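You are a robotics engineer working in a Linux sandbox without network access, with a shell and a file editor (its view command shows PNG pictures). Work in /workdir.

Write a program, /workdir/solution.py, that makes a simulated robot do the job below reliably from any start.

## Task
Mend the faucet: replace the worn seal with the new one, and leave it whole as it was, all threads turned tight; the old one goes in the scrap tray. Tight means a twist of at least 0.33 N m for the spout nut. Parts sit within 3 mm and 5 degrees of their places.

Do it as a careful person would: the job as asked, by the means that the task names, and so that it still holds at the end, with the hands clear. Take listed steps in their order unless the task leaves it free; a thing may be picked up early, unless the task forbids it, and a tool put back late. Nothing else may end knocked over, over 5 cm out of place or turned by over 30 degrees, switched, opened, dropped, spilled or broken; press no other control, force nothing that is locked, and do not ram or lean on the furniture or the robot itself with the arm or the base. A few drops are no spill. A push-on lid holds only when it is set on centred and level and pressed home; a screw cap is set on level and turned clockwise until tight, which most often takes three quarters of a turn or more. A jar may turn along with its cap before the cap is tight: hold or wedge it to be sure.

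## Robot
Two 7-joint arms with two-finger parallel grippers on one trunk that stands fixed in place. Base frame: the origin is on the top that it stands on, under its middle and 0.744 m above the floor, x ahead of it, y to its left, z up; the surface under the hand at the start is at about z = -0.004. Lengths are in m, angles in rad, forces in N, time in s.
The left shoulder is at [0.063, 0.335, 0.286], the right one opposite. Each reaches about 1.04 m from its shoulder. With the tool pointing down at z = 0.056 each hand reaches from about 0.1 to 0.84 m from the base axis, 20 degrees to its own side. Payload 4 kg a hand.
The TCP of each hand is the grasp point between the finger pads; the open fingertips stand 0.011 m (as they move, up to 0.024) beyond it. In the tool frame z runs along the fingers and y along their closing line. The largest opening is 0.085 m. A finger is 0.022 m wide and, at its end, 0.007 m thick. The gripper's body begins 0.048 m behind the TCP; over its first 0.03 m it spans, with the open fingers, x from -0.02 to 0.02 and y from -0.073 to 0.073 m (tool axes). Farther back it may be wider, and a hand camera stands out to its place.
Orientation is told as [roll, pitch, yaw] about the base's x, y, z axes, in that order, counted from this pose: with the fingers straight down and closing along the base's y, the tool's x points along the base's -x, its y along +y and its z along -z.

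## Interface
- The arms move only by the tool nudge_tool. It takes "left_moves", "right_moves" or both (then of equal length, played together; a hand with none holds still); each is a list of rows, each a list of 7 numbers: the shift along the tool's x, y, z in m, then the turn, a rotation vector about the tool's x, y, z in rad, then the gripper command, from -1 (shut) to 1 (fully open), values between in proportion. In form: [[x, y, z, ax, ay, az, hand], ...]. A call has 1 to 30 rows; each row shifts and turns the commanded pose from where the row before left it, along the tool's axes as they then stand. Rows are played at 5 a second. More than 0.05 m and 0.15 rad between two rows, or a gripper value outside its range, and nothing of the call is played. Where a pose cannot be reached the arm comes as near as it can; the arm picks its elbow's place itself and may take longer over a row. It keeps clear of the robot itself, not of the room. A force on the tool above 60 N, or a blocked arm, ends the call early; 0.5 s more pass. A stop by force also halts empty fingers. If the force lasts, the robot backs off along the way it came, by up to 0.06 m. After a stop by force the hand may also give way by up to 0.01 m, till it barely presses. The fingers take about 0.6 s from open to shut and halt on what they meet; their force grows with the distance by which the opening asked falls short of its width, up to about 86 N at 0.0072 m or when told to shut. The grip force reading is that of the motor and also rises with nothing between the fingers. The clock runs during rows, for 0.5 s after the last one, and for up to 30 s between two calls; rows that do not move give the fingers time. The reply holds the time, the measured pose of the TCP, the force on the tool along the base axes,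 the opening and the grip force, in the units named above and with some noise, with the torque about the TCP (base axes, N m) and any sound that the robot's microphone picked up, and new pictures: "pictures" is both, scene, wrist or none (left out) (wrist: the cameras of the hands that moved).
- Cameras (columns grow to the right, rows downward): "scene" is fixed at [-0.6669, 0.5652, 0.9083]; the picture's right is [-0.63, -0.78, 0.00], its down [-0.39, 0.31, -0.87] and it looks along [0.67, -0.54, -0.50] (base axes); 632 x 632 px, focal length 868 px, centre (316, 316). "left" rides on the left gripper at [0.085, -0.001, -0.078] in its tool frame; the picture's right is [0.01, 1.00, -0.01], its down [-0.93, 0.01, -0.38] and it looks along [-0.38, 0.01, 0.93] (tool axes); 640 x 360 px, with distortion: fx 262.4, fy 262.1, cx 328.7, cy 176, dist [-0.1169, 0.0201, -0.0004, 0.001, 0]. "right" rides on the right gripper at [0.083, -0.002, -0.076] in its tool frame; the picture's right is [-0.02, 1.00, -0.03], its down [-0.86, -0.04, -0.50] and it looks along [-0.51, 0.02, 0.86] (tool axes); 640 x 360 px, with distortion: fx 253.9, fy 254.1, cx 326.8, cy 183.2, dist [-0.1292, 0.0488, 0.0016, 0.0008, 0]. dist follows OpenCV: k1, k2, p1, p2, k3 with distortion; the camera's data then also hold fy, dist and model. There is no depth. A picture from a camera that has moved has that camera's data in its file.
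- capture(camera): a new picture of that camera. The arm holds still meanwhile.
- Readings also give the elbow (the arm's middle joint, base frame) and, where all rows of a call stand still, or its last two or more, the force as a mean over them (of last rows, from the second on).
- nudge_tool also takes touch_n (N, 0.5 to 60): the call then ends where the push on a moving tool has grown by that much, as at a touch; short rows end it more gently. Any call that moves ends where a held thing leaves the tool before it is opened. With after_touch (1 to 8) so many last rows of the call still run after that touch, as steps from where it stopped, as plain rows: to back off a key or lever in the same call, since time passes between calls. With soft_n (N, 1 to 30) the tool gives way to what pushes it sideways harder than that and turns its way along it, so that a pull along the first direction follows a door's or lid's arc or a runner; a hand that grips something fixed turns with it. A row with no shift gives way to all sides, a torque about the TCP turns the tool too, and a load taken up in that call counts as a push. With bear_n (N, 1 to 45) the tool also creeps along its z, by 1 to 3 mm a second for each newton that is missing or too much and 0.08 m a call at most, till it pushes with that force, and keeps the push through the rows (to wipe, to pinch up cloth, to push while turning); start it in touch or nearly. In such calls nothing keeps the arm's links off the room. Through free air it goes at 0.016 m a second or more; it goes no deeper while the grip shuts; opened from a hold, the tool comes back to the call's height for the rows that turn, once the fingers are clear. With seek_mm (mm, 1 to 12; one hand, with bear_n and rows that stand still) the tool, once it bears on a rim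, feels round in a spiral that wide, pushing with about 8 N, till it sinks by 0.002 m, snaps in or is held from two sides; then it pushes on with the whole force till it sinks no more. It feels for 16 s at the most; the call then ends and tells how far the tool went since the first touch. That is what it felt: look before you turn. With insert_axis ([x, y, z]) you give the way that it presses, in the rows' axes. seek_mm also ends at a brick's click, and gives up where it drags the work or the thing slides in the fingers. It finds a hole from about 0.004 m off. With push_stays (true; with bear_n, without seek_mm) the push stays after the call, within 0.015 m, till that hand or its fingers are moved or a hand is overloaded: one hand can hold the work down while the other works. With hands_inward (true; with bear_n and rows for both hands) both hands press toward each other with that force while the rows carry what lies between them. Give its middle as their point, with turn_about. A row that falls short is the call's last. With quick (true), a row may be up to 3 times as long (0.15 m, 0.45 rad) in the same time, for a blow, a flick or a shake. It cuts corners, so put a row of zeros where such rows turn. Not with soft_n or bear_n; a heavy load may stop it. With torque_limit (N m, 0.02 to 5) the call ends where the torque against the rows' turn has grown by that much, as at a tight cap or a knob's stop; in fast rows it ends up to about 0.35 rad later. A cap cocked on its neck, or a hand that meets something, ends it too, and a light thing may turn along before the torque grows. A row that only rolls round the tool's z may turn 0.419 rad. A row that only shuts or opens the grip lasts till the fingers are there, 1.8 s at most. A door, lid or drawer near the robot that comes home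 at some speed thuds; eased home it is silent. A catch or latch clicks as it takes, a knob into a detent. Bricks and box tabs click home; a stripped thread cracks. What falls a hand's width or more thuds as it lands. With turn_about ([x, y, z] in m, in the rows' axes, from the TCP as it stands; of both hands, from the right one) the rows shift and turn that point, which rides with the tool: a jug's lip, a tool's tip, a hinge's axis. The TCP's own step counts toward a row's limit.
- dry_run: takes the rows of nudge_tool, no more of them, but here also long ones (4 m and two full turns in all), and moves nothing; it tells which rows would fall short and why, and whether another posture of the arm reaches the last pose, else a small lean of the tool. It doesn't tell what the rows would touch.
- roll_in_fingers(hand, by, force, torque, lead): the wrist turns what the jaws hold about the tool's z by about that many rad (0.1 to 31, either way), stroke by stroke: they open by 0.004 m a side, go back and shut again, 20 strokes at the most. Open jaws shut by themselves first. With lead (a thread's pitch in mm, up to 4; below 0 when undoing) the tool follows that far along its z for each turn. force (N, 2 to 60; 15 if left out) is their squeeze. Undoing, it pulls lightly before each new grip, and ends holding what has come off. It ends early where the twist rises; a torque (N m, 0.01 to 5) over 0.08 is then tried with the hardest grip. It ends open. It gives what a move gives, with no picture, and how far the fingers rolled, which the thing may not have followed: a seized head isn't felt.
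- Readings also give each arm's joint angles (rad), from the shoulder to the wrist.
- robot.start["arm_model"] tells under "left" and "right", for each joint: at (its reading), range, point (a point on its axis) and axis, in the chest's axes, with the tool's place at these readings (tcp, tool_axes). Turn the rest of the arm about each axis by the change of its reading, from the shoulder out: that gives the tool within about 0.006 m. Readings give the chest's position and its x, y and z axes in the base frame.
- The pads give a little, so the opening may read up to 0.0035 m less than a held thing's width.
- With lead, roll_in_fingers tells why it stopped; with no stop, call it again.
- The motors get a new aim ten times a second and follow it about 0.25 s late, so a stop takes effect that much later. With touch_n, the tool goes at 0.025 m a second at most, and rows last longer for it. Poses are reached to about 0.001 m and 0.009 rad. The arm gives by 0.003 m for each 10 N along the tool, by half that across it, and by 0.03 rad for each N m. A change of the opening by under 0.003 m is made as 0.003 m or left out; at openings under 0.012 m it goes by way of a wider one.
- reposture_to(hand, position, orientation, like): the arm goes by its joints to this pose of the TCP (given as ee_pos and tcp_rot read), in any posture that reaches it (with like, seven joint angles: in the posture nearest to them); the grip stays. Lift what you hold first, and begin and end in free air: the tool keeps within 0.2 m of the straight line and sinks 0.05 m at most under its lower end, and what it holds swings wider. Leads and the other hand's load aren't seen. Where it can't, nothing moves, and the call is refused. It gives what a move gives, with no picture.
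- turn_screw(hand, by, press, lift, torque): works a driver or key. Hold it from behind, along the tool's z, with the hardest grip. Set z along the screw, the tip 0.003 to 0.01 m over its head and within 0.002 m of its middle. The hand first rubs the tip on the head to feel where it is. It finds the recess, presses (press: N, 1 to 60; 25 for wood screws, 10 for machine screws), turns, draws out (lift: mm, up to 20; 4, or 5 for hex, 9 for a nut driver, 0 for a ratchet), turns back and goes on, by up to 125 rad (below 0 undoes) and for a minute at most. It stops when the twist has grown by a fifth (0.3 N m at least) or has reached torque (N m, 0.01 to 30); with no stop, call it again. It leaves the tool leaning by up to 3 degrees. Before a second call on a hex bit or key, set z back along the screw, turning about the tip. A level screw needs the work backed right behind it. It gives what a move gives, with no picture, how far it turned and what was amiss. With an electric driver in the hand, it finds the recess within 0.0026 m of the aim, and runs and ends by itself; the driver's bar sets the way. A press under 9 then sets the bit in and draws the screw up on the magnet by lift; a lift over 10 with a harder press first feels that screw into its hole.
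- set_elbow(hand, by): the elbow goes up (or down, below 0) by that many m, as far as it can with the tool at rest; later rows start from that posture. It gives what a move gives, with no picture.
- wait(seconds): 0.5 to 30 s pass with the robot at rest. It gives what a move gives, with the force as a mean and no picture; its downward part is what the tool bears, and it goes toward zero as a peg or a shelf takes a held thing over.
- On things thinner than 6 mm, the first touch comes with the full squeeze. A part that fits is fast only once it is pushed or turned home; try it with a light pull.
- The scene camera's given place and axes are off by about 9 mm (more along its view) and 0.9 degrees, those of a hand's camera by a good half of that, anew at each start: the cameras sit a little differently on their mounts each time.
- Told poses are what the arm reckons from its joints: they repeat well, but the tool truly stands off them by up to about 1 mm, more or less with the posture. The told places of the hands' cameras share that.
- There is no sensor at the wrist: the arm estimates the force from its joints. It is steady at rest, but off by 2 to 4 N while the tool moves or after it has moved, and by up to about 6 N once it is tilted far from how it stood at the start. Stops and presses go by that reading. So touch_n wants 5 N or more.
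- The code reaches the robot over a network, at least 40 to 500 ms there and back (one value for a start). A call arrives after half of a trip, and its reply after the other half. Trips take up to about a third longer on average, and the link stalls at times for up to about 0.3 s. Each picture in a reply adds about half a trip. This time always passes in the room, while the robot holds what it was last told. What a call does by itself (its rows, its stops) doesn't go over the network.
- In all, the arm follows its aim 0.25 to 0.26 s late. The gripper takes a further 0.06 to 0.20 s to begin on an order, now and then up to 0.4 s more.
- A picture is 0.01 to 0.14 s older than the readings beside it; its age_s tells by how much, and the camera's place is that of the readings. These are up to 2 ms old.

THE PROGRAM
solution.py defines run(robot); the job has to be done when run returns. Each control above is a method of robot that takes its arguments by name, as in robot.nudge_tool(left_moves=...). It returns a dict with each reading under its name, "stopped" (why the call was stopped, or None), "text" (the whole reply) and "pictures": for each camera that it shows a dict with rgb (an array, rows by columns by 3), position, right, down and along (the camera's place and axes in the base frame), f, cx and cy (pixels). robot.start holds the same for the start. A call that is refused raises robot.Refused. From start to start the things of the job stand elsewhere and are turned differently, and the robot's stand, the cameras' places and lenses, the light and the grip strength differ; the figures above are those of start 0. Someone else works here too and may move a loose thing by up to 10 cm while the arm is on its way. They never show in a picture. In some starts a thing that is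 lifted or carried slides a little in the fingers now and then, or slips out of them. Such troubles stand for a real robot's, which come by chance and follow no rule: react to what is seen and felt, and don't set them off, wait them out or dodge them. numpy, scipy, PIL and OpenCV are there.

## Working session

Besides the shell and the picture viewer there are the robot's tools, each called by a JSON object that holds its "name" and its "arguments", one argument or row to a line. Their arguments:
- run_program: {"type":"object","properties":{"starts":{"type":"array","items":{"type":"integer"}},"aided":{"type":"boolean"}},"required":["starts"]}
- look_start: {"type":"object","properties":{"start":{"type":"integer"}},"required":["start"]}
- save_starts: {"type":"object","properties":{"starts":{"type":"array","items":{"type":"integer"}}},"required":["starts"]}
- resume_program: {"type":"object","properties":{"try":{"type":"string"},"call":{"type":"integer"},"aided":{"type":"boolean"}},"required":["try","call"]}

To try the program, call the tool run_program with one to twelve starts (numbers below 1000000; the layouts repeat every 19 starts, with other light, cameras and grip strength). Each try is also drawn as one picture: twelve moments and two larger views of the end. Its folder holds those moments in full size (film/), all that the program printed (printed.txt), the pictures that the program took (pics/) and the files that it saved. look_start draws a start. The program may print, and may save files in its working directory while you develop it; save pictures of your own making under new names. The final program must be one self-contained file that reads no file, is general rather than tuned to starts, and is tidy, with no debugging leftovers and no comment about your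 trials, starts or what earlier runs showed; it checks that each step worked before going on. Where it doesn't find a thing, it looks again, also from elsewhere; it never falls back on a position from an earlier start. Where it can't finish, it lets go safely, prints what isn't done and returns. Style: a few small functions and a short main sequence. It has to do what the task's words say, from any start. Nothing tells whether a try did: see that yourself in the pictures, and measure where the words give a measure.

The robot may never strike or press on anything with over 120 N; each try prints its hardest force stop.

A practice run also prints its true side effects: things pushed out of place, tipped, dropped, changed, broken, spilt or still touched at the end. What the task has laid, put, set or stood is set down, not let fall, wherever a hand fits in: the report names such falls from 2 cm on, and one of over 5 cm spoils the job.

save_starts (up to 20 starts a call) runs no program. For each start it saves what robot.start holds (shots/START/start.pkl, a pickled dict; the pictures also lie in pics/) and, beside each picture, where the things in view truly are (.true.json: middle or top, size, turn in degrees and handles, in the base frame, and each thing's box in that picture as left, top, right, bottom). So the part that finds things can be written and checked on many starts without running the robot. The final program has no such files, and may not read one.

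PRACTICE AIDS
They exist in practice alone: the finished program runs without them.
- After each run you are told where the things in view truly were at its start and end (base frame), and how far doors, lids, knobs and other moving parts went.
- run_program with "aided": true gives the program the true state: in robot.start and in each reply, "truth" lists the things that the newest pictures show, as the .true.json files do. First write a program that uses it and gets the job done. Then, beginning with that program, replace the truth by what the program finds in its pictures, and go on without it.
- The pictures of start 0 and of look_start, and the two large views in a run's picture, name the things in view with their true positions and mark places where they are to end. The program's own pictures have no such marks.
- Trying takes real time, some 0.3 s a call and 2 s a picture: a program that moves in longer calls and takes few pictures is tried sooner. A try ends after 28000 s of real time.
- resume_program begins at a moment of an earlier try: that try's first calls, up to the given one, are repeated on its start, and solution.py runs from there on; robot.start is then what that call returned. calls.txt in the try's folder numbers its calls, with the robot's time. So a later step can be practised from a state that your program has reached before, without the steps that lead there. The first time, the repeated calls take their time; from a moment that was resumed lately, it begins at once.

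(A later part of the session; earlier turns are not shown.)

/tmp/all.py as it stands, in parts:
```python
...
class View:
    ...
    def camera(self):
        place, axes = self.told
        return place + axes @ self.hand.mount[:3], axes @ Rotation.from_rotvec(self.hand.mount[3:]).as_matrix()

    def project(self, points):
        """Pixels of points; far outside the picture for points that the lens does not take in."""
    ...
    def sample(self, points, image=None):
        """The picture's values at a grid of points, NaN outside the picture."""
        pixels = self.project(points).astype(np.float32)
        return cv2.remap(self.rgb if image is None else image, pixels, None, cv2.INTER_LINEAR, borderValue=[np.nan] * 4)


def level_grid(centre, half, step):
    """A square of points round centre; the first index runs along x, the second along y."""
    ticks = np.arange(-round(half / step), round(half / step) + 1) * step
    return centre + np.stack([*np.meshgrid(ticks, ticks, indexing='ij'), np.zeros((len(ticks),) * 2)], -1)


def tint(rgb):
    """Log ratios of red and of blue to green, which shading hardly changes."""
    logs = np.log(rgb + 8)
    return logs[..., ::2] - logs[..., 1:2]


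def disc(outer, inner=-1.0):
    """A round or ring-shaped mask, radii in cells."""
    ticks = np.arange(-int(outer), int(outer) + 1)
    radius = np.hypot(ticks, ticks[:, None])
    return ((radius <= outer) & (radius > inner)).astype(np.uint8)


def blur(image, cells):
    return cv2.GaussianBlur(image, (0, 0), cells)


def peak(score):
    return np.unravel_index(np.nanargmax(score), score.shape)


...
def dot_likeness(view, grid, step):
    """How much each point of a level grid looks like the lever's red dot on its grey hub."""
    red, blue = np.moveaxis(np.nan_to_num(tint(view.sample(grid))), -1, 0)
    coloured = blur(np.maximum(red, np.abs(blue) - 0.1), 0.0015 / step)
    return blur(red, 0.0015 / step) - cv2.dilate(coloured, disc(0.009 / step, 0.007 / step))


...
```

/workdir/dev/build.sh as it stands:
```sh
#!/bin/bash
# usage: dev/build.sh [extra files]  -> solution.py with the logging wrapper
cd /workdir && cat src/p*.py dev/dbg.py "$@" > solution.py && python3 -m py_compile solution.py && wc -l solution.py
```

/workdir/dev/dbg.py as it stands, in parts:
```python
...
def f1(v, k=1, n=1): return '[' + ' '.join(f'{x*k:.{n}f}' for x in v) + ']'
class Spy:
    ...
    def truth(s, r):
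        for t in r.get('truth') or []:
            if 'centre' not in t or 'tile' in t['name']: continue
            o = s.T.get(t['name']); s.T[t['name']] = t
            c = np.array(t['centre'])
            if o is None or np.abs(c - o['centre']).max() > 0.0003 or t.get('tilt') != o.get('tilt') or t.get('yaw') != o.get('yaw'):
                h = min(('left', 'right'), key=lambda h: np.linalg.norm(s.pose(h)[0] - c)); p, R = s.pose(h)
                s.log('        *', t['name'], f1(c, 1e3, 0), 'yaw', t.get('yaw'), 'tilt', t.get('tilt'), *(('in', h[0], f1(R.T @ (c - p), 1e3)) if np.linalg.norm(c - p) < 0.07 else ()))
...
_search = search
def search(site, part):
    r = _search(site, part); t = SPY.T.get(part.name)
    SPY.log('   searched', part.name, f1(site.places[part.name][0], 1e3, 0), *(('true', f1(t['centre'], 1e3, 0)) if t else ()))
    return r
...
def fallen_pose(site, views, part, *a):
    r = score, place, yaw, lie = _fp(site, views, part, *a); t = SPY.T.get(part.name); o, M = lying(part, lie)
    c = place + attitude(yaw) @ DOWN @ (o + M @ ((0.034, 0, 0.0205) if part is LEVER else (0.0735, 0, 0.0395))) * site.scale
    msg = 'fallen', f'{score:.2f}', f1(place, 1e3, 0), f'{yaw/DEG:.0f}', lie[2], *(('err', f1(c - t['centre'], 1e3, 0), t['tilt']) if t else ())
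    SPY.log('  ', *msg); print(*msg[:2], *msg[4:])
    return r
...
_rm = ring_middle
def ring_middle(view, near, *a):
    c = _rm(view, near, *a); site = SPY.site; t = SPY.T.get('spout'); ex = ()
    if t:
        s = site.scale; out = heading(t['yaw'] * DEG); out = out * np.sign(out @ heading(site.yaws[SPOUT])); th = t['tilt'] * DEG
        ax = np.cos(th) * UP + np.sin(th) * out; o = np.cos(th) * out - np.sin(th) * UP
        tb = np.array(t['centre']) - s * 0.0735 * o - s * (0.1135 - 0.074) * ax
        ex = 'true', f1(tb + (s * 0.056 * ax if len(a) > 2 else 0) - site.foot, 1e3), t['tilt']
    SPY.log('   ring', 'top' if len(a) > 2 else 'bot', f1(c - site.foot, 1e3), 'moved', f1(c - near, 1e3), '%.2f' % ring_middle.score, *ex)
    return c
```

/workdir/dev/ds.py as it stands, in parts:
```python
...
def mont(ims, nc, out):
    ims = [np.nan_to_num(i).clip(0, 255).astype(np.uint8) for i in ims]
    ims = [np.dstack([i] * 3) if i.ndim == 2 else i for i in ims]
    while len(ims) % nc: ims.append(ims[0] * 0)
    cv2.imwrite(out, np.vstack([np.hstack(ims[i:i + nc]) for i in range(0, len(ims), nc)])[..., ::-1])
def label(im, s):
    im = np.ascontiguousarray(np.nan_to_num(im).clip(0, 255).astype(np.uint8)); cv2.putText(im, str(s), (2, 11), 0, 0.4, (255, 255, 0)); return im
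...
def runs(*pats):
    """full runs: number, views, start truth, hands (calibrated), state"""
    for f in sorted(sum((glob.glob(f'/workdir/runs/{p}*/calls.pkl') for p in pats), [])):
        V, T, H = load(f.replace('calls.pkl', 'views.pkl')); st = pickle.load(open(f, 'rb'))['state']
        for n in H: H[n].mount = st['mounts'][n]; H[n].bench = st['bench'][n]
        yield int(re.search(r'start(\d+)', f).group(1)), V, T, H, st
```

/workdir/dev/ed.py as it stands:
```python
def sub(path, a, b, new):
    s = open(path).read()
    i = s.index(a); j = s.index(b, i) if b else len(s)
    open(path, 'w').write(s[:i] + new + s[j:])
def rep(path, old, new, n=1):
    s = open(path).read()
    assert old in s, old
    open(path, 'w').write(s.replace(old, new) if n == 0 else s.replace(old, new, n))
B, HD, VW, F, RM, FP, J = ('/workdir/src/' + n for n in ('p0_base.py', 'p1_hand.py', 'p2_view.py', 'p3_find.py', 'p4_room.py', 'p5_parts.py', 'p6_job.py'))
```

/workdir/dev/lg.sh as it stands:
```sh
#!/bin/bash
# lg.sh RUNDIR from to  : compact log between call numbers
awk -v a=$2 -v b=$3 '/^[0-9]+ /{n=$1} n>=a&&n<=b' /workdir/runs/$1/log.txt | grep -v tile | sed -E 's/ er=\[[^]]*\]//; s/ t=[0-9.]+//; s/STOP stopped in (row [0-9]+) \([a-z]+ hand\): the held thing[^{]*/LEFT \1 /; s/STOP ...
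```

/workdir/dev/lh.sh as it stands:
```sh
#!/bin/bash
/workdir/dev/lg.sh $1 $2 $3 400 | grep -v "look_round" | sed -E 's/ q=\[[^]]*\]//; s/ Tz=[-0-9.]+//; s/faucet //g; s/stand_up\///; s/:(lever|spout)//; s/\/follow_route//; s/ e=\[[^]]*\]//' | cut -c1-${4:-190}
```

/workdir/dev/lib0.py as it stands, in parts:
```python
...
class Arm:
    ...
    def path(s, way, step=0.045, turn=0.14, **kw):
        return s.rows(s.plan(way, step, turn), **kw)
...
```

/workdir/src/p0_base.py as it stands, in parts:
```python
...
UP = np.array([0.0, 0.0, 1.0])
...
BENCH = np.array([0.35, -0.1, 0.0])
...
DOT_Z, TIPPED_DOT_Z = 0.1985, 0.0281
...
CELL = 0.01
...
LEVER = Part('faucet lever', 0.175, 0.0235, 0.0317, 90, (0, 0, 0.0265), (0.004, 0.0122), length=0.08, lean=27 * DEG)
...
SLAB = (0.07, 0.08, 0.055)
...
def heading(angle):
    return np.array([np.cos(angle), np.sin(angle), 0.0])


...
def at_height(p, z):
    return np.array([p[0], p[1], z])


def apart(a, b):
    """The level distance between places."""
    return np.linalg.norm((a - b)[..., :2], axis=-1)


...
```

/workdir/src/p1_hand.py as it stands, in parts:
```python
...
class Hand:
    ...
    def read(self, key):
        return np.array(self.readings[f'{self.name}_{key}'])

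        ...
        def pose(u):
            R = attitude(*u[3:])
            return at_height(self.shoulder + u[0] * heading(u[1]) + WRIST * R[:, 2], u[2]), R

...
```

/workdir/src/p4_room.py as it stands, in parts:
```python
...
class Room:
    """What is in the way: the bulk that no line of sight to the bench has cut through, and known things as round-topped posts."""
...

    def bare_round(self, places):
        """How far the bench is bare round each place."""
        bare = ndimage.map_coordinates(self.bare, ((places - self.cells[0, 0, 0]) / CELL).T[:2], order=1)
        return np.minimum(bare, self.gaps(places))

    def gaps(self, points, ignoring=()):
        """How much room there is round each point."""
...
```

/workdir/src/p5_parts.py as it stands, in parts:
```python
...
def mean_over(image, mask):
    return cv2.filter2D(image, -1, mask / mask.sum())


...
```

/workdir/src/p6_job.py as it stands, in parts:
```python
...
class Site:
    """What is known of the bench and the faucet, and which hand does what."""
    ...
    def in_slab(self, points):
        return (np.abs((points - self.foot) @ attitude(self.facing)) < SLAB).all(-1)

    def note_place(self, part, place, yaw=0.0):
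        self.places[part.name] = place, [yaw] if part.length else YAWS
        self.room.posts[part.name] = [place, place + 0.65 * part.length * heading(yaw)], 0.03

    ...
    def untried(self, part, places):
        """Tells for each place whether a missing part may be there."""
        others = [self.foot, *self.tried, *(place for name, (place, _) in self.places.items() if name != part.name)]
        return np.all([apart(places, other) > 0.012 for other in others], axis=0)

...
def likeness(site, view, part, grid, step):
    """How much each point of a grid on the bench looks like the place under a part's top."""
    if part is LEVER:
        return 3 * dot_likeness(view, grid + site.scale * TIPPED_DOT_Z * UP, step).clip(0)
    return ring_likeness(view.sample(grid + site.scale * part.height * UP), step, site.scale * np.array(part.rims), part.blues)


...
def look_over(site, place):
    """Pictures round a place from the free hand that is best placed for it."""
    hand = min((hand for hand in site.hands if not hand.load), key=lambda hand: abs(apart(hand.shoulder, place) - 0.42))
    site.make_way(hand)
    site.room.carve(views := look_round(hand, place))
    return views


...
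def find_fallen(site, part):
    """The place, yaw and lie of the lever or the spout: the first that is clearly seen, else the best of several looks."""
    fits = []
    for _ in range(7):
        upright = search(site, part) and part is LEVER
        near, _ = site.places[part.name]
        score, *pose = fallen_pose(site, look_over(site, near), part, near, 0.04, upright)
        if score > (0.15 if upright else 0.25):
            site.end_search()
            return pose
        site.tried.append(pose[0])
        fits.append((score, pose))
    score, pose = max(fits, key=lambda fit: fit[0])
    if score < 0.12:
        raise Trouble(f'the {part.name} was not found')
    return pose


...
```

{"name": "resume_program", "arguments": {
  "try": "runs/039_start188",
  "call": 436,
  "aided": true
}}

```text
start 188: the program ran to its end; ended at 1517 s after 196 calls; force stops 0; side effects: none; picture: runs/040_start188/film.png
truly, at the start (base frame, m): new seal middle [0.142, 0.001, -0.003], turned 43.0 degrees; spout middle [0.35, 0.198, 0.098], turned 73.0 degrees; slip ring middle [0.329, 0.133, 0.119], turned -92.0 degrees; spout nut middle [0.329, 0.132, 0.13], turned 85.0 degrees; trim dome middle [0.329, 0.132, 0.146], turned -92.0 degrees; faucet lever middle [0.361, 0.131, 0.175], turned -92.0 degrees; worn seal middle [0.329, 0.132, 0.058], turned -92.0 degrees; scrap tray top [0.397, -0.105, -0.003], turned -83.0 degrees; leaflet middle [0.589, -0.105, 0.134], turned -90.0 degrees; scrap tray middle [0.397, -0.105, 0.006], turned -83.0 degrees
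truly, at the end (base frame, m): new seal middle [0.329, 0.133, 0.058], turned 12.0 degrees; spout middle [0.349, 0.197, 0.099], turned 73.0 degrees; slip ring middle [0.328, 0.131, 0.118], turned -38.0 degrees; spout nut middle [0.329, 0.132, 0.129], turned -7.0 degrees; trim dome middle [0.329, 0.132, 0.146], turned 107.0 degrees; faucet lever middle [0.361, 0.131, 0.175], turned -91.0 degrees; worn seal middle [0.398, -0.106, 0.002], turned 131.0 degrees; scrap tray top [0.397, -0.105, -0.003], turned -83.0 degrees
[39] astray faucet lever: the faucet lever is out of reach
fallen 0.13 0 err [-211 -258 -1] 27
fallen 0.12 0 err [-208 -263 -1] 27
fallen 0.12 0 err [7 2 -1] 27
fallen 0.39 180 err [5 1 1] 27
[116] astray faucet lever: the faucet lever was not found
fallen 0.67 180 err [-4 -1 -0] 169
fallen 0.72 180 err [-4 -1 -0] 169
t=1517.4 lever 425/-22d dome 0 nut 0 ring 0 spout 0/0d seal 255
```

```bash
cd /workdir; dev/lh.sh 040_start188 37 41 200; cat > /tmp/t.py <<'E'
exec(open('/workdir/dev/ds.py').read())
for pat in '034_start131','037','038','039','040':
 for n,V,T,Hs,st in runs(pat):
  W=[v for v in V if 'look_round' in v.tag and 'map_bench' not in v.tag and 'scrap' not in v.tag and v.tag.endswith('lever')]
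  o=[]
  for k in range(0,min(len(W)-3,16),4):
    S=W[k:k+4]; t=S[-1].truth['faucet lever']; c=np.array(t['centre'])
    site=types.SimpleNamespace(scale=st['scale'])
    grid=level_grid(at_height(c,st['foot'][2]),0.08,0.0015)
    votes=np.array([cv2.dilate(likeness(site,v,LEVER,grid,0.0015).clip(0,1),disc(2))**2 for v in S])
    votes=blur(votes.sum(0)-0.8*votes.max(0),1)
    o.append('%d d%.2f v%.2f'%(t['tilt'],apart(np.mean([v.camera()[0] for v in S],0),c),votes.max()))
  if o: print(pat[:3],n,' | '.join(o))
E
python3 /tmp/t.py
```

```text
39 pick_up/jaws l p=[341.4 52.1 369.2] a=[90 -0 -0] F=[1 0 0] g=84.7/85 ff=0
 ASTRAY lever the lever is out of reach
40 recover/recover/let_go/jaws l p=[341.4 52.1 369.2] a=[90 -0 -0] F=[0 0 0] g=84.7/85 ff=0
41 recover/recover/let_go/line l p=[341.4 52.2 379.8] a=[90 -0 0] F=[0 1 1] g=84.7/85 ff=0.1

034 131 27 d0.11 v2.16 | 27 d0.04 v1.54 | 27 d0.04 v1.67 | 27 d0.04 v1.48
037 135 169 d0.12 v0.01 | 169 d0.04 v0.01
037 136 27 d0.11 v2.65 | 27 d0.02 v2.62 | 27 d0.00 v2.89 | 27 d0.02 v2.99
037 137 169 d0.12 v0.01 | 169 d0.04 v0.01 | 90 d0.03 v0.06 | 90 d0.04 v0.05
037 142 169 d0.10 v0.26 | 169 d0.02 v0.14
037 145 27 d0.24 v0.24 | 27 d0.14 v0.46
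037 151 169 d0.11 v0.23 | 169 d0.03 v0.17 | 169 d0.04 v0.04 | 169 d0.05 v0.03
038 135 90 d0.15 v0.02 | 90 d0.03 v0.01 | 90 d0.08 v0.00 | 90 d0.02 v0.02
038 136 169 d0.12 v0.13 | 169 d0.04 v0.08
038 137 27 d0.09 v2.87 | 27 d0.02 v2.55
038 141 27 d0.17 v2.53 | 27 d0.02 v3.18
038 147 169 d0.32 v0.00 | 169 d0.35 v0.00 | 169 d0.30 v0.00 | 169 d0.11 v0.02
038 151 90 d0.06 v0.03 | 90 d0.20 v0.13 | 90 d0.12 v0.10 | 90 d0.22 v0.07
039 177 27 d0.12 v2.66 | 27 d0.02 v1.39
039 180 27 d0.07 v2.93 | 27 d0.06 v3.03
039 186 169 d0.08 v0.00 | 169 d0.05 v0.00 | 169 d0.06 v0.01 | 169 d0.03 v0.00
039 188 27 d0.27 v0.00 | 27 d0.31 v0.00
040 188 27 d0.27 v0.01 | 27 d0.30 v0.02 | 27 d0.25 v0.00 | 27 d0.06 v0.01
```

```bash
cd /workdir && cat > /tmp/t.py <<'E'
exec(open('/workdir/dev/ds.py').read())
ims=[]
for n,V,T,Hs,st in runs('040'):
  W=[v for v in V if 'look_round' in v.tag and v.tag.endswith('lever')]
  for k in 12,20:
    for v in W[k:k+4]:
      c=np.array(v.truth['faucet lever']['centre']); u=v.project(c)
      im=cv2.getRectSubPix(v.rgb.astype(np.uint8),(100,100),tuple(map(float,u)))
      g=level_grid(at_height(c,st['foot'][2]),0.07,0.0015)
      ims.append(label(cv2.resize(im,None,fx=3,fy=3,interpolation=cv2.INTER_NEAREST),'%.2f'%likeness(types.SimpleNamespace(scale=st['scale']),v,LEVER,g,0.0015).max()))
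mont(ims,4,'v/a.png')
E
python3 /tmp/t.py
```

```text
(no output)
```

View /workdir/v/a.png

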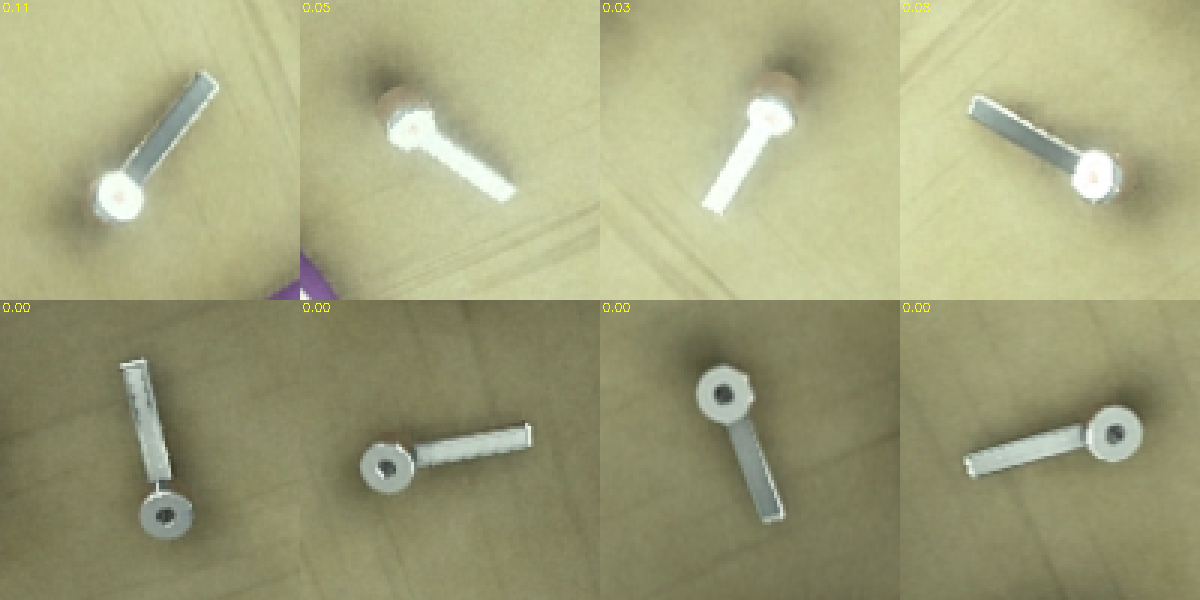

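```bash
cd /workdir; cat > dev/t23.py <<'E'
exec(open('/workdir/dev/ds.py').read())
def dl(view, grid, step, k, knee=215):
    rgb=view.sample(grid); rgb=rgb+k*(rgb-knee).clip(0)
    red, blue = np.moveaxis(np.nan_to_num(tint(rgb)), -1, 0)
    coloured = blur(np.maximum(red, np.abs(blue) - 0.1), 0.0015 / step)
    return blur(red, 0.0015 / step) - cv2.dilate(coloured, disc(0.009 / step, 0.007 / step))
def dl2(view, grid, step, k):
    rgb=np.nan_to_num(view.sample(grid))
    glare=cv2.erode(blur(rgb.min(-1),0.0015/step),disc(0.009/step,0.007/step))
    return dot_likeness(view,grid,step)*(1+k*((glare-200)/50).clip(0,1))
np.set_printoptions(precision=2)
for n,V,T,Hs,st in runs('040'):
  W=[v for v in V if 'look_round' in v.tag and v.tag.endswith('lever')]
  for v in W[12:16]:
    c=np.array(v.truth['faucet lever']['centre']); g=level_grid(at_height(c,st['foot'][2]+0.026),0.07,0.0015)
    a=dl2(v,g,0.0015,4); i=peak(a); s=v.sample(g)
    print(s[i].round(), s[i[0]+5,i[1]].round(), np.array([3*dl(v,g,0.0015,k).max() for k in (0,3,8)]), '%.2f'%(3*a.max()))
rows=[]
for n,V,T,Hs,st in runs('02[5-9]','03'):
  for v in V:
    if v.tag.startswith('pick_up/look:') and v.tag.endswith('lever'):
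      t=v.truth['faucet lever']; c=np.array(t['centre'])
      if abs(t['tilt']-27)>3 or apart(c,v.pose[0])>0.05: continue
      g=level_grid(at_height(c,st['foot'][2]+0.026),0.05,0.0005); a=3*dot_likeness(v,g,0.0005)
      rows.append((a.max(),n,v.sample(g)[peak(a)].round()))
rows.sort(key=lambda r:r[0]); print(len(rows)); [print('%.2f'%r[0],*r[1:]) for r in rows[:8]]; print(np.percentile([r[0] for r in rows],[25,50,75]))
E
python3 dev/t23.py
```

```text
[241. 237. 223.] [244. 255. 243.] [ 0.11 -0.14 -0.37] 0.36
[235. 238. 220.] [241. 252. 239.] [ 0.05 -0.28 -0.28] 0.14
[242. 241. 229.] [251. 255. 253.] [ 0.03 -0.03 -0.23] 0.10
[247. 237. 224.] [255. 255. 254.] [0.08 0.2  0.28] 0.26
25
0.29 187 [226. 200. 198.]
0.78 142 [174. 129. 120.]
1.10 175 [198. 117. 132.]
1.48 179 [107.  57.  50.]
1.52 183 [143.  73.  75.]
1.75 186 [133.  55.  37.]
1.84 186 [146.  58.  38.]
1.90 186 [155.  61.  41.]
[1.84 2.32 2.55]
```

```bash
cd /workdir && python3 - <<'E'
import sys; sys.path.insert(0,'dev')
from ed import *
rep(FP, 'def ring_middle(', '''def glare_likeness(rgb, step):
    """How much each point looks like the middle of the lever's hub when glare has washed out its dot."""
    white = ((np.nan_to_num(rgb).min(-1) - 170) / 35).clip(0, 1)
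    hub, round_it = (mean_over(white, disc(outer / step, inner / step)) for outer, inner in ((0.013, -1), (0.024, 0.019)))
    return (hub - 1.5 * round_it).clip(0) * cv2.erode(white, disc(0.004 / step))


def ring_middle(''')
rep(RM, '''    def bare_round(self, places):
        """How far the bench is bare round each place."""
        bare = ndimage.map_coordinates(self.bare, ((places - self.cells[0, 0, 0]) / CELL).T[:2], order=1)
        return np.minimum(bare, self.gaps(places))
''', '''    def was_bare(self, places):
        """How far the bench was bare round each place at the start."""
        return ndimage.map_coordinates(self.bare, ((places - self.cells[0, 0, 0]) / CELL).T[:2], order=1).T

    def bare_round(self, places):
        return np.minimum(self.was_bare(places), self.gaps(places))
''')
rep(J, '''        return 3 * dot_likeness(view, grid + site.scale * TIPPED_DOT_Z * UP, step).clip(0)
''', '''        top = grid + site.scale * TIPPED_DOT_Z * UP
        return np.maximum(3 * dot_likeness(view, top, step), glare_likeness(view.sample(top), step) * (site.room.was_bare(grid) > 0.005))
''')
E
cat > dev/t23.py <<'E'
exec(open('/workdir/dev/ds.py').read())
np.set_printoptions(precision=2)
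def mk(V,Hs,st):
    site=Site.__new__(Site); site.hands=[Hs['right'],Hs['left']]; site.foot=st['foot']; site.scale=st['scale']; site.facing=st['yaws']['faucet lever']; site.tried=[]; site.places={}
    site.room=Room([v for v in V if v.tag.startswith(('start','survey','find_faucet','map_bench','look_round/look')) and ':' not in v.tag],site.in_slab); return site
for n,V,T,Hs,st in runs('039_start187','040','038','039_start18[068]'):
  site=mk(V,Hs,st); o=[]
  for v in V:
    if v.tag.startswith('pick_up/look') and v.tag.endswith('lever') and n==187:
      c=np.array(v.truth['faucet lever']['centre']); g=level_grid(at_height(c,site.foot[2]),0.07,0.0005); top=g+site.scale*TIPPED_DOT_Z*UP
      a=blur(3*dot_likeness(v,top,0.0005),2); b=blur(glare_likeness(v.sample(top),0.0005),2)
      print('dot %.2f'%a.max(),g[peak(a)]*1e3,'glare %.2f'%b.max(),g[peak(b)]*1e3)
  W=[v for v in V if 'look_round' in v.tag and v.tag.endswith('lever')]
  for k in range(0,min(len(W)-3,16),4):
    S=W[k:k+4]; t=S[-1].truth['faucet lever']; c=np.array(t['centre'])
    grid=level_grid(at_height(BENCH,site.foot[2]),0.66,0.0015)
    votes=np.array([cv2.dilate(likeness(site,v,LEVER,grid,0.0015).clip(0,1),disc(2))**2 for v in S])
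    votes=blur(votes.sum(0)-0.8*votes.max(0),1); d=apart(grid,c)<0.05
    o.append('%d: %.2f/%.2f'%(t['tilt'],votes[d].max(),votes[~d].max()))
  if o: print(n,' | '.join(o))
E
python3 dev/t23.py
```

```text
135 90: 0.00/0.19 | 90: 0.00/0.15 | 90: 0.00/0.14 | 90: 0.00/0.12
136 169: 0.00/0.20 | 169: 0.00/0.20
137 27: 2.92/0.23 | 27: 2.61/0.21
141 27: 2.54/0.19 | 27: 3.15/0.18
147 169: 0.20/0.20 | 169: 0.27/0.13 | 169: 0.24/0.33 | 169: 0.00/0.69
151 90: 0.03/0.23 | 90: 0.00/0.26 | 90: 0.02/0.35 | 90: 0.01/0.34
180 27: 2.96/0.20 | 27: 3.01/0.17
186 169: 0.00/0.11 | 169: 0.00/0.14 | 169: 0.01/0.10 | 169: 0.02/0.17
dot 0.24 [514.   161.    -1.19] glare 0.55 [508.   160.5   -1.19]
dot 2.04 [514.5  161.    -1.19] glare 0.00 [454.    65.    -1.19]
188 27: 0.44/0.22 | 27: 0.36/0.14
188 27: 0.01/0.40 | 27: 0.00/0.09 | 27: 0.00/0.19 | 27: 0.01/0.22
```

```bash
cd /workdir && cp old/src_ctx8a/p4_room.py src/ && python3 - <<'E'
import sys; sys.path.insert(0,'dev')
from ed import *
sub(FP, 'def glare_likeness(', 'def ring_middle(', '')
rep(J, '''        return np.maximum(3 * dot_likeness(view, top, step), glare_likeness(view.sample(top), step) * (site.room.was_bare(grid) > 0.005))
''', '''        glare = cv2.erode((np.nan_to_num(view.sample(top)).min(-1) - 160) / 60, disc(0.006 / step)).clip(0, 1)  # it pales the dot
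        return (3 + 24 * glare) * dot_likeness(view, top, step).clip(0)
''')
sub('dev/t23.py', "      a=blur(3*dot", "  W=[v for", "      a=blur(likeness(site,v,LEVER,g,0.0005),2); print('dot %.2f'%a.max(),g[peak(a)]*1e3)\n")
rep('dev/t23.py', "    site.room=Room(", "    return site\n    site.room=Room(")
E
python3 dev/t23.py
```

```text
135 90: 0.00/0.19 | 90: 0.00/0.13 | 90: 0.00/0.14 | 90: 0.00/0.12
136 169: 0.00/0.20 | 169: 0.00/0.20
137 27: 2.92/0.17 | 27: 2.61/0.20
141 27: 2.54/0.19 | 27: 3.15/0.18
147 169: 0.00/0.20 | 169: 0.00/0.13 | 169: 0.00/0.11 | 169: 0.00/0.07
151 90: 0.03/0.19 | 90: 0.00/0.15 | 90: 0.02/0.19 | 90: 0.01/0.09
180 27: 2.96/0.20 | 27: 3.01/0.17
186 169: 0.00/0.11 | 169: 0.00/0.14 | 169: 0.01/0.10 | 169: 0.00/0.17
dot 1.37 [514.   161.    -1.19]
dot 2.04 [514.5  161.    -1.19]
188 27: 0.12/0.12 | 27: 0.06/0.14
188 27: 0.15/0.10 | 27: 0.01/0.09 | 27: 0.18/0.19 | 27: 0.84/0.03
```

```bash
cd /workdir && python3 - <<'E'
import sys; sys.path.insert(0,'dev')
from ed import *
sub(J, 'def search(site, part):', '        if score > (0.15 if upright', '''def likeliest_top(site, views, part):
    """The place on the bench or the slab over which most pictures show a part's top, and whether they show it clearly."""
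    grid = level_grid(at_height(BENCH, site.foot[2]), 0.66, 0.0015)
    grid[site.in_slab(grid), 2] += site.scale * SLAB[2]
    votes = np.array([cv2.dilate(likeness(site, view, part, grid, 0.0015).clip(0, 1), disc(2)) ** 2 for view in views])
    votes = blur((votes.sum(0) - 0.8 * votes.max(0)) * site.untried(part, grid), 1)
    return grid[peak(votes)], votes.max() > 0.55


def search(site, part):
    """Looks round, farther afield each time; gives the likeliest place of a missing part."""
    lost_at, count = (site.searched or site.places.get(part.name, [site.foot]))[0], len(site.searched)
    site.searched.append(centre := lost_at + 0.14 * np.sqrt(count % 7) * heading(2.4 * count))
    views = look_over(site, centre)
    place, clear = likeliest_top(site, views, part)
    return place if clear or not part.length else fallen_pose(site, views, part, centre, 0.45)[1]


def find_fallen(site, part):
    """The place, yaw and lie of the lever or the spout: the first that is clearly seen, else the best of several looks."""
    fits = []
    for _ in range(7):
        views = look_over(site, near := search(site, part))
        dot, upright = likeliest_top(site, views, part) if part is LEVER else (None, False)
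        score, *pose = fallen_pose(site, views, part, dot if upright else near, 0.04, upright)
''')
rep(J, '''                search(site, part)
''', '''                site.note_place(part, search(site, part))
''')
rep('dev/dbg.py', "f1(site.places[part.name][0], 1e3, 0)", "f1(r, 1e3, 0)")
E
dev/build.sh
```

```text
1491 solution.py
```

{"name": "run_program", "arguments": {
  "starts": [191,192,193,197,200,201,203,204,206,207,179,214],
  "aided": true
}}

```text
start 191: the program ran to its end; ended at 1346 s after 547 calls; force stops 0; side effects: none; picture: runs/041_start191/film.png
truly, at the start (base frame, m): new seal middle [0.441, 0.056, 0.001], turned -137.0 degrees; spout middle [0.374, 0.148, 0.102], turned 33.0 degrees; slip ring middle [0.316, 0.11, 0.124], turned -131.0 degrees; spout nut middle [0.315, 0.11, 0.136], turned -57.0 degrees; trim dome middle [0.315, 0.11, 0.151], turned -132.0 degrees; faucet lever middle [0.339, 0.088, 0.181], turned -132.0 degrees; worn seal middle [0.315, 0.11, 0.062], turned -132.0 degrees; scrap tray top [0.241, -0.111, 0.0], turned -146.0 degrees; leaflet middle [0.49, -0.11, 0.135], turned -131.0 degrees; scrap tray middle [0.241, -0.111, 0.009], turned -146.0 degrees
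truly, at the end (base frame, m): new seal middle [0.316, 0.11, 0.062], turned 90.0 degrees; spout middle [0.373, 0.147, 0.104], turned 33.0 degrees; slip ring middle [0.315, 0.109, 0.124], turned -74.0 degrees; spout nut middle [0.315, 0.11, 0.135], turned -168.0 degrees; trim dome middle [0.315, 0.11, 0.151], turned -142.0 degrees; faucet lever middle [0.339, 0.088, 0.181], turned -133.0 degrees; worn seal middle [0.242, -0.113, 0.005], turned 123.0 degrees; scrap tray top [0.241, -0.111, 0.0], turned -146.0 degrees
[67] astray faucet lever: the faucet lever is not in the fingers
[75] astray faucet lever: the faucet lever is not in the fingers
fallen 0.35 0 err [2 2 -1] 27
[151] astray new seal: stopped in row 29 (right hand): the held thing left the tool
t=1345.6 lever 0/-1d dome 0 nut 1 ring 1 spout 2/0d seal 1

start 192: the program ran to its end; ended at 1074 s after 418 calls; force stops 0; side effects: none; picture: runs/041_start192/film.png
truly, at the start (base frame, m): new seal middle [0.514, -0.367, 0.0], turned 151.0 degrees; spout middle [0.325, 0.054, 0.107], turned 70.0 degrees; slip ring middle [0.3, -0.014, 0.127], turned -95.0 degrees; spout nut middle [0.3, -0.014, 0.139], turned -95.0 degrees; trim dome middle [0.3, -0.014, 0.156], turned -95.0 degrees; faucet lever middle [0.333, -0.017, 0.187], turned -95.0 degrees; worn seal middle [0.3, -0.014, 0.064], turned -95.0 degrees; leaflet middle [0.52, -0.089, 0.13], turned -93.0 degrees
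truly, at the end (base frame, m): new seal middle [0.3, -0.013, 0.064], turned 37.0 degrees; spout middle [0.325, 0.054, 0.107], turned 69.0 degrees; slip ring middle [0.299, -0.014, 0.127], turned -94.0 degrees; spout nut middle [0.3, -0.014, 0.139], turned -150.0 degrees; trim dome middle [0.3, -0.014, 0.156], turned -135.0 degrees; faucet lever middle [0.333, -0.016, 0.187], turned -94.0 degrees; worn seal middle [0.127, -0.193, 0.005], turned -171.0 degrees; scrap tray top [0.129, -0.191, 0.0], turned -86.0 degrees
[350] astray trim dome: the trim dome is not in the fingers
t=1073.7 lever 1/1d dome 0 nut 0 ring 1 spout 0/-1d seal 1

start 193: the program ran to its end; ended at 1175 s after 466 calls; force stops 0; side effects: none; picture: runs/041_start193/film.png
truly, at the start (base frame, m): new seal middle [0.174, -0.251, -0.002], turned 78.0 degrees; spout middle [0.379, 0.225, 0.103], turned 61.0 degrees; slip ring middle [0.344, 0.163, 0.123], turned -104.0 degrees; spout nut middle [0.344, 0.163, 0.134], turned -104.0 degrees; trim dome middle [0.344, 0.163, 0.151], turned -104.0 degrees; faucet lever middle [0.376, 0.155, 0.182], turned -104.0 degrees; worn seal middle [0.344, 0.163, 0.06], turned -104.0 degrees; scrap tray top [0.32, -0.035, -0.003], turned -11.0 degrees; leaflet middle [0.555, 0.008, 0.13], turned -96.0 degrees; chickpea jar middle [0.502, -0.396, 0.069], turned -146.0 degrees; scrap tray middle [0.32, -0.035, 0.006], turned -11.0 degrees
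truly, at the end (base frame, m): new seal middle [0.345, 0.164, 0.06], turned -120.0 degrees; spout middle [0.38, 0.224, 0.102], turned 60.0 degrees; slip ring middle [0.343, 0.162, 0.123], turned -107.0 degrees; spout nut middle [0.344, 0.163, 0.134], turned 2.0 degrees; trim dome middle [0.344, 0.163, 0.151], turned -104.0 degrees; faucet lever middle [0.376, 0.155, 0.182], turned -104.0 degrees; worn seal middle [0.319, -0.036, 0.002], turned 135.0 degrees; scrap tray top [0.32, -0.035, -0.003], turned -11.0 degrees; chickpea jar middle [0.502, -0.396, 0.069], turned -146.0 degrees
[431] astray faucet lever: the lever sits askew
t=1174.8 lever 0/0d dome 0 nut 0 ring 1 spout 2/-1d seal 1

start 197: the program ran to its end; ended at 1070 s after 463 calls; force stops 0; side effects: none; picture: runs/041_start197/film.png
truly, at the start (base frame, m): new seal middle [0.093, 0.008, 0.003], turned -12.0 degrees; spout middle [0.387, 0.062, 0.109], turned 60.0 degrees; slip ring middle [0.352, -0.001, 0.132], turned -104.0 degrees; spout nut middle [0.351, -0.001, 0.144], turned 15.0 degrees; trim dome middle [0.351, -0.001, 0.16], turned -105.0 degrees; faucet lever middle [0.383, -0.01, 0.191], turned -105.0 degrees; worn seal middle [0.351, -0.002, 0.067], turned -105.0 degrees; scrap tray top [0.184, -0.038, 0.003], turned 85.0 degrees; leaflet middle [0.552, -0.168, 0.137], turned -114.0 degrees
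truly, at the end (base frame, m): new seal middle [0.351, -0.002, 0.067], turned 7.0 degrees; spout middle [0.388, 0.061, 0.11], turned 59.0 degrees; slip ring middle [0.35, -0.001, 0.131], turned -109.0 degrees; spout nut middle [0.351, -0.001, 0.142], turned 163.0 degrees; trim dome middle [0.351, -0.001, 0.159], turned -105.0 degrees; faucet lever middle [0.383, -0.009, 0.191], turned -104.0 degrees; worn seal middle [0.181, -0.04, 0.007], turned -171.0 degrees; scrap tray top [0.184, -0.038, 0.003], turned 85.0 degrees; white diamond tile middle [0.328, 0.526, 0.004], turned -61.0 degrees; white diamond tile middle [0.415, 0.452, 0.004], turned -101.0 degrees
t=1070.4 lever 1/1d dome 1 nut 2 ring 2 spout 2/-1d seal 0

start 200: the program ran to its end; ended at 1104 s after 462 calls; force stops 0; side effects: none; picture: runs/041_start200/film.png
truly, at the start (base frame, m): new seal middle [0.227, -0.056, 0.003], turned 86.0 degrees; spout middle [0.594, -0.11, 0.106], turned -25.0 degrees; slip ring middle [0.53, -0.08, 0.126], turned 170.0 degrees; spout nut middle [0.53, -0.08, 0.137], turned 170.0 degrees; trim dome middle [0.53, -0.08, 0.154], turned 170.0 degrees; faucet lever middle [0.525, -0.112, 0.184], turned 170.0 degrees; worn seal middle [0.53, -0.08, 0.065], turned 170.0 degrees; scrap tray top [0.376, 0.137, 0.002], turned -23.0 degrees; scrap tray middle [0.376, 0.137, 0.01], turned -23.0 degrees; leaflet middle [0.47, -0.308, 0.131], turned 169.0 degrees
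truly, at the end (base frame, m): new seal middle [0.531, -0.08, 0.065], turned 155.0 degrees; spout middle [0.595, -0.108, 0.106], turned -24.0 degrees; slip ring middle [0.53, -0.079, 0.126], turned 169.0 degrees; spout nut middle [0.53, -0.08, 0.137], turned -11.0 degrees; trim dome middle [0.53, -0.08, 0.154], turned 170.0 degrees; faucet lever middle [0.525, -0.112, 0.184], turned 171.0 degrees; worn seal middle [0.373, 0.141, 0.007], turned 20.0 degrees; scrap tray top [0.376, 0.137, 0.002], turned -23.0 degrees; leaflet middle [0.47, -0.308, 0.131], turned 169.0 degrees
[201] astray worn seal: the worn seal is not in the fingers
t=1104.0 lever 0/1d dome 0 nut 0 ring 1 spout 2/1d seal 1

start 201: the program ran to its end; ended at 1200 s after 567 calls; force stops 0; side effects: none; picture: runs/041_start201/film.png
truly, at the start (base frame, m): new seal middle [0.063, -0.19, -0.004], turned -7.0 degrees; spout middle [0.381, 0.225, 0.1], turned 72.0 degrees; slip ring middle [0.359, 0.158, 0.12], turned -93.0 degrees; spout nut middle [0.359, 0.158, 0.131], turned -93.0 degrees; trim dome middle [0.359, 0.158, 0.148], turned -93.0 degrees; faucet lever middle [0.391, 0.157, 0.178], turned -93.0 degrees; worn seal middle [0.359, 0.158, 0.058], turned -93.0 degrees; scrap tray top [0.429, -0.049, -0.004], turned -93.0 degrees; leaflet middle [0.584, -0.017, 0.118], turned -93.0 degrees; scrap tray middle [0.429, -0.049, 0.005], turned -93.0 degrees; jar of oregano middle [0.415, -0.337, 0.04], turned -11.0 degrees
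truly, at the end (base frame, m): new seal middle [0.358, 0.158, 0.058], turned 126.0 degrees; spout middle [0.38, 0.225, 0.1], turned 72.0 degrees; slip ring middle [0.359, 0.158, 0.12], turned -94.0 degrees; spout nut middle [0.359, 0.158, 0.131], turned 36.0 degrees; trim dome middle [0.359, 0.158, 0.148], turned -94.0 degrees; faucet lever middle [0.391, 0.157, 0.178], turned -93.0 degrees; worn seal middle [0.429, -0.05, 0.001], turned -123.0 degrees; scrap tray top [0.429, -0.049, -0.004], turned -93.0 degrees; jar of oregano middle [0.415, -0.337, 0.04], turned -11.0 degrees
t=1199.5 lever 0/0d dome 0 nut 0 ring 0 spout 1/0d seal 1

start 203: the program ran to its end; ended at 1023 s after 430 calls; force stops 0; side effects: none; picture: runs/041_start203/film.png
truly, at the start (base frame, m): new seal middle [0.139, -0.003, 0.001], turned -52.0 degrees; spout middle [0.343, 0.178, 0.105], turned 61.0 degrees; slip ring middle [0.308, 0.116, 0.126], turned -104.0 degrees; spout nut middle [0.308, 0.117, 0.137], turned -104.0 degrees; trim dome middle [0.308, 0.117, 0.154], turned -104.0 degrees; faucet lever middle [0.339, 0.108, 0.184], turned -104.0 degrees; worn seal middle [0.308, 0.117, 0.063], turned -104.0 degrees; scrap tray top [0.325, -0.131, 0.001], turned -108.0 degrees; leaflet middle [0.48, -0.188, 0.132], turned -105.0 degrees; scrap tray middle [0.325, -0.131, 0.01], turned -108.0 degrees
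truly, at the end (base frame, m): new seal middle [0.308, 0.117, 0.063], turned 146.0 degrees; spout middle [0.343, 0.177, 0.105], turned 60.0 degrees; slip ring middle [0.307, 0.117, 0.126], turned -115.0 degrees; spout nut middle [0.308, 0.117, 0.137], turned -21.0 degrees; trim dome middle [0.308, 0.117, 0.154], turned -105.0 degrees; faucet lever middle [0.339, 0.107, 0.184], turned -106.0 degrees; worn seal middle [0.328, -0.131, 0.006], turned -121.0 degrees; scrap tray top [0.325, -0.131, 0.001], turned -108.0 degrees; yellow triangle tile middle [0.35, 0.477, 0.003], turned 93.0 degrees
t=1023.4 lever 1/-2d dome 0 nut 0 ring 1 spout 1/-1d seal 0

start 204: the program ran to its end; ended at 975 s after 435 calls; force stops 0; side effects: none; picture: runs/041_start204/film.png
truly, at the start (base frame, m): new seal middle [0.34, -0.105, 0.002], turned 166.0 degrees; spout middle [0.311, 0.21, 0.111], turned 70.0 degrees; slip ring middle [0.285, 0.14, 0.132], turned -95.0 degrees; spout nut middle [0.285, 0.14, 0.144], turned -95.0 degrees; trim dome middle [0.285, 0.14, 0.162], turned -95.0 degrees; faucet lever middle [0.318, 0.137, 0.193], turned -95.0 degrees; worn seal middle [0.285, 0.14, 0.067], turned -95.0 degrees; scrap tray top [0.12, 0.103, 0.001], turned -17.0 degrees; leaflet middle [0.535, -0.113, 0.122], turned -91.0 degrees
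truly, at the end (base frame, m): new seal middle [0.285, 0.14, 0.067], turned -20.0 degrees; spout middle [0.309, 0.21, 0.111], turned 70.0 degrees; slip ring middle [0.284, 0.139, 0.132], turned -95.0 degrees; spout nut middle [0.285, 0.14, 0.144], turned -2.0 degrees; trim dome middle [0.285, 0.14, 0.162], turned -96.0 degrees; faucet lever middle [0.319, 0.137, 0.193], turned -95.0 degrees; worn seal middle [0.118, 0.103, 0.006], turned -19.0 degrees; scrap tray top [0.12, 0.103, 0.001], turned -17.0 degrees; cream cleanser middle [0.31, -0.358, 0.105], turned -160.0 degrees; tall mug middle [0.517, 0.387, 0.067], turned 172.0 degrees
t=975.0 lever 1/0d dome 0 nut 0 ring 1 spout 2/0d seal 0

start 206: the program ran to its end; ended at 1154 s after 518 calls; force stops 0; side effects: none; picture: runs/041_start206/film.png
truly, at the start (base frame, m): new seal middle [0.683, 0.169, 0.005], turned 17.0 degrees; spout middle [0.588, -0.082, 0.112], turned -19.0 degrees; slip ring middle [0.519, -0.059, 0.133], turned 176.0 degrees; spout nut middle [0.519, -0.059, 0.144], turned 176.0 degrees; trim dome middle [0.519, -0.059, 0.161], turned 176.0 degrees; faucet lever middle [0.517, -0.092, 0.193], turned 176.0 degrees; worn seal middle [0.519, -0.059, 0.068], turned 176.0 degrees; scrap tray top [0.301, -0.136, 0.004], turned 173.0 degrees; laundry detergent middle [0.368, 0.079, 0.143], turned -55.0 degrees; leaflet middle [0.403, -0.334, 0.125], turned 173.0 degrees
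truly, at the end (base frame, m): new seal middle [0.519, -0.059, 0.068], turned -58.0 degrees; spout middle [0.589, -0.08, 0.112], turned -18.0 degrees; slip ring middle [0.518, -0.058, 0.133], turned 177.0 degrees; spout nut middle [0.519, -0.059, 0.144], turned 67.0 degrees; trim dome middle [0.519, -0.059, 0.161], turned -163.0 degrees; faucet lever middle [0.517, -0.092, 0.193], turned 175.0 degrees; worn seal middle [0.295, -0.14, 0.009], turned 170.0 degrees; scrap tray top [0.301, -0.136, 0.004], turned 173.0 degrees; leaflet middle [0.403, -0.334, 0.125], turned 173.0 degrees
[446] astray faucet lever: the lever sits askew
[481] astray faucet lever: the lever sits askew
t=1153.7 lever 0/-1d dome 0 nut 0 ring 1 spout 2/1d seal 0

start 207: the program ran to its end; ended at 1059 s after 426 calls; force stops 0; side effects: none; picture: runs/041_start207/film.png
truly, at the start (base frame, m): new seal middle [0.142, 0.001, -0.003], turned 43.0 degrees; spout middle [0.35, 0.198, 0.098], turned 73.0 degrees; slip ring middle [0.329, 0.133, 0.119], turned -92.0 degrees; spout nut middle [0.329, 0.132, 0.13], turned 85.0 degrees; trim dome middle [0.329, 0.132, 0.146], turned -92.0 degrees; faucet lever middle [0.361, 0.131, 0.175], turned -92.0 degrees; worn seal middle [0.329, 0.132, 0.058], turned -92.0 degrees; scrap tray top [0.397, -0.105, -0.003], turned -83.0 degrees; leaflet middle [0.589, -0.105, 0.134], turned -90.0 degrees; scrap tray middle [0.397, -0.105, 0.006], turned -83.0 degrees; box of waffle mix middle [0.308, -0.384, 0.088], turned 115.0 degrees
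truly, at the end (base frame, m): new seal middle [0.329, 0.133, 0.058], turned -15.0 degrees; spout middle [0.347, 0.198, 0.099], turned 74.0 degrees; slip ring middle [0.328, 0.132, 0.118], turned -95.0 degrees; spout nut middle [0.329, 0.132, 0.129], turned -96.0 degrees; trim dome middle [0.329, 0.132, 0.146], turned -92.0 degrees; faucet lever middle [0.361, 0.131, 0.175], turned -93.0 degrees; worn seal middle [0.4, -0.108, 0.002], turned 164.0 degrees; scrap tray top [0.397, -0.105, -0.003], turned -83.0 degrees; box of waffle mix middle [0.308, -0.384, 0.088], turned 115.0 degrees
t=1059.2 lever 0/-1d dome 0 nut 1 ring 2 spout 3/1d seal 1

start 179: the program ran to its end; ended at 969 s after 431 calls; force stops 0; side effects: none; picture: runs/041_start179/film.png
truly, at the start (base frame, m): new seal middle [0.284, -0.299, -0.003], turned -140.0 degrees; spout middle [0.343, 0.127, 0.103], turned 89.0 degrees; slip ring middle [0.341, 0.055, 0.125], turned -76.0 degrees; spout nut middle [0.341, 0.054, 0.136], turned 128.0 degrees; trim dome middle [0.341, 0.054, 0.153], turned -76.0 degrees; faucet lever middle [0.373, 0.062, 0.184], turned -76.0 degrees; worn seal middle [0.341, 0.055, 0.061], turned -76.0 degrees; scrap tray top [0.474, -0.117, -0.004], turned -82.0 degrees; leaflet middle [0.635, -0.023, 0.12], turned -78.0 degrees; scrap tray middle [0.474, -0.117, 0.005], turned -82.0 degrees
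truly, at the end (base frame, m): new seal middle [0.341, 0.054, 0.061], turned -171.0 degrees; spout middle [0.341, 0.127, 0.103], turned 89.0 degrees; slip ring middle [0.341, 0.054, 0.124], turned -77.0 degrees; spout nut middle [0.341, 0.054, 0.135], turned -173.0 degrees; trim dome middle [0.341, 0.054, 0.153], turned -75.0 degrees; faucet lever middle [0.374, 0.061, 0.184], turned -79.0 degrees; worn seal middle [0.475, -0.118, 0.001], turned 153.0 degrees; scrap tray top [0.474, -0.117, -0.004], turned -82.0 degrees
t=968.9 lever 1/-3d dome 0 nut 1 ring 1 spout 2/0d seal 1

start 214: the program ran to its end; ended at 1104 s after 447 calls; force stops 0; side effects: none; picture: runs/041_start214/film.png
truly, at the start (base frame, m): spout middle [0.325, 0.176, 0.098], turned 85.0 degrees; slip ring middle [0.319, 0.107, 0.12], turned -79.0 degrees; spout nut middle [0.319, 0.106, 0.132], turned 52.0 degrees; trim dome middle [0.319, 0.106, 0.147], turned -80.0 degrees; faucet lever middle [0.35, 0.112, 0.177], turned -80.0 degrees; worn seal middle [0.319, 0.106, 0.058], turned -80.0 degrees; scrap tray top [0.356, -0.032, -0.005], turned 12.0 degrees; leaflet middle [0.573, 0.051, 0.124], turned -79.0 degrees; scrap tray middle [0.356, -0.032, 0.004], turned 12.0 degrees
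truly, at the end (base frame, m): new seal middle [0.319, 0.106, 0.058], turned 80.0 degrees; spout middle [0.324, 0.176, 0.099], turned 85.0 degrees; slip ring middle [0.318, 0.106, 0.119], turned -70.0 degrees; spout nut middle [0.319, 0.106, 0.13], turned 30.0 degrees; trim dome middle [0.319, 0.106, 0.147], turned -79.0 degrees; faucet lever middle [0.35, 0.113, 0.177], turned -78.0 degrees; worn seal middle [0.355, -0.027, 0.0], turned 21.0 degrees; scrap tray top [0.356, -0.032, -0.005], turned 12.0 degrees; laundry detergent middle [0.516, 0.471, 0.135], turned -59.0 degrees
t=1104.3 lever 1/2d dome 0 nut 2 ring 2 spout 1/0d seal 0
```

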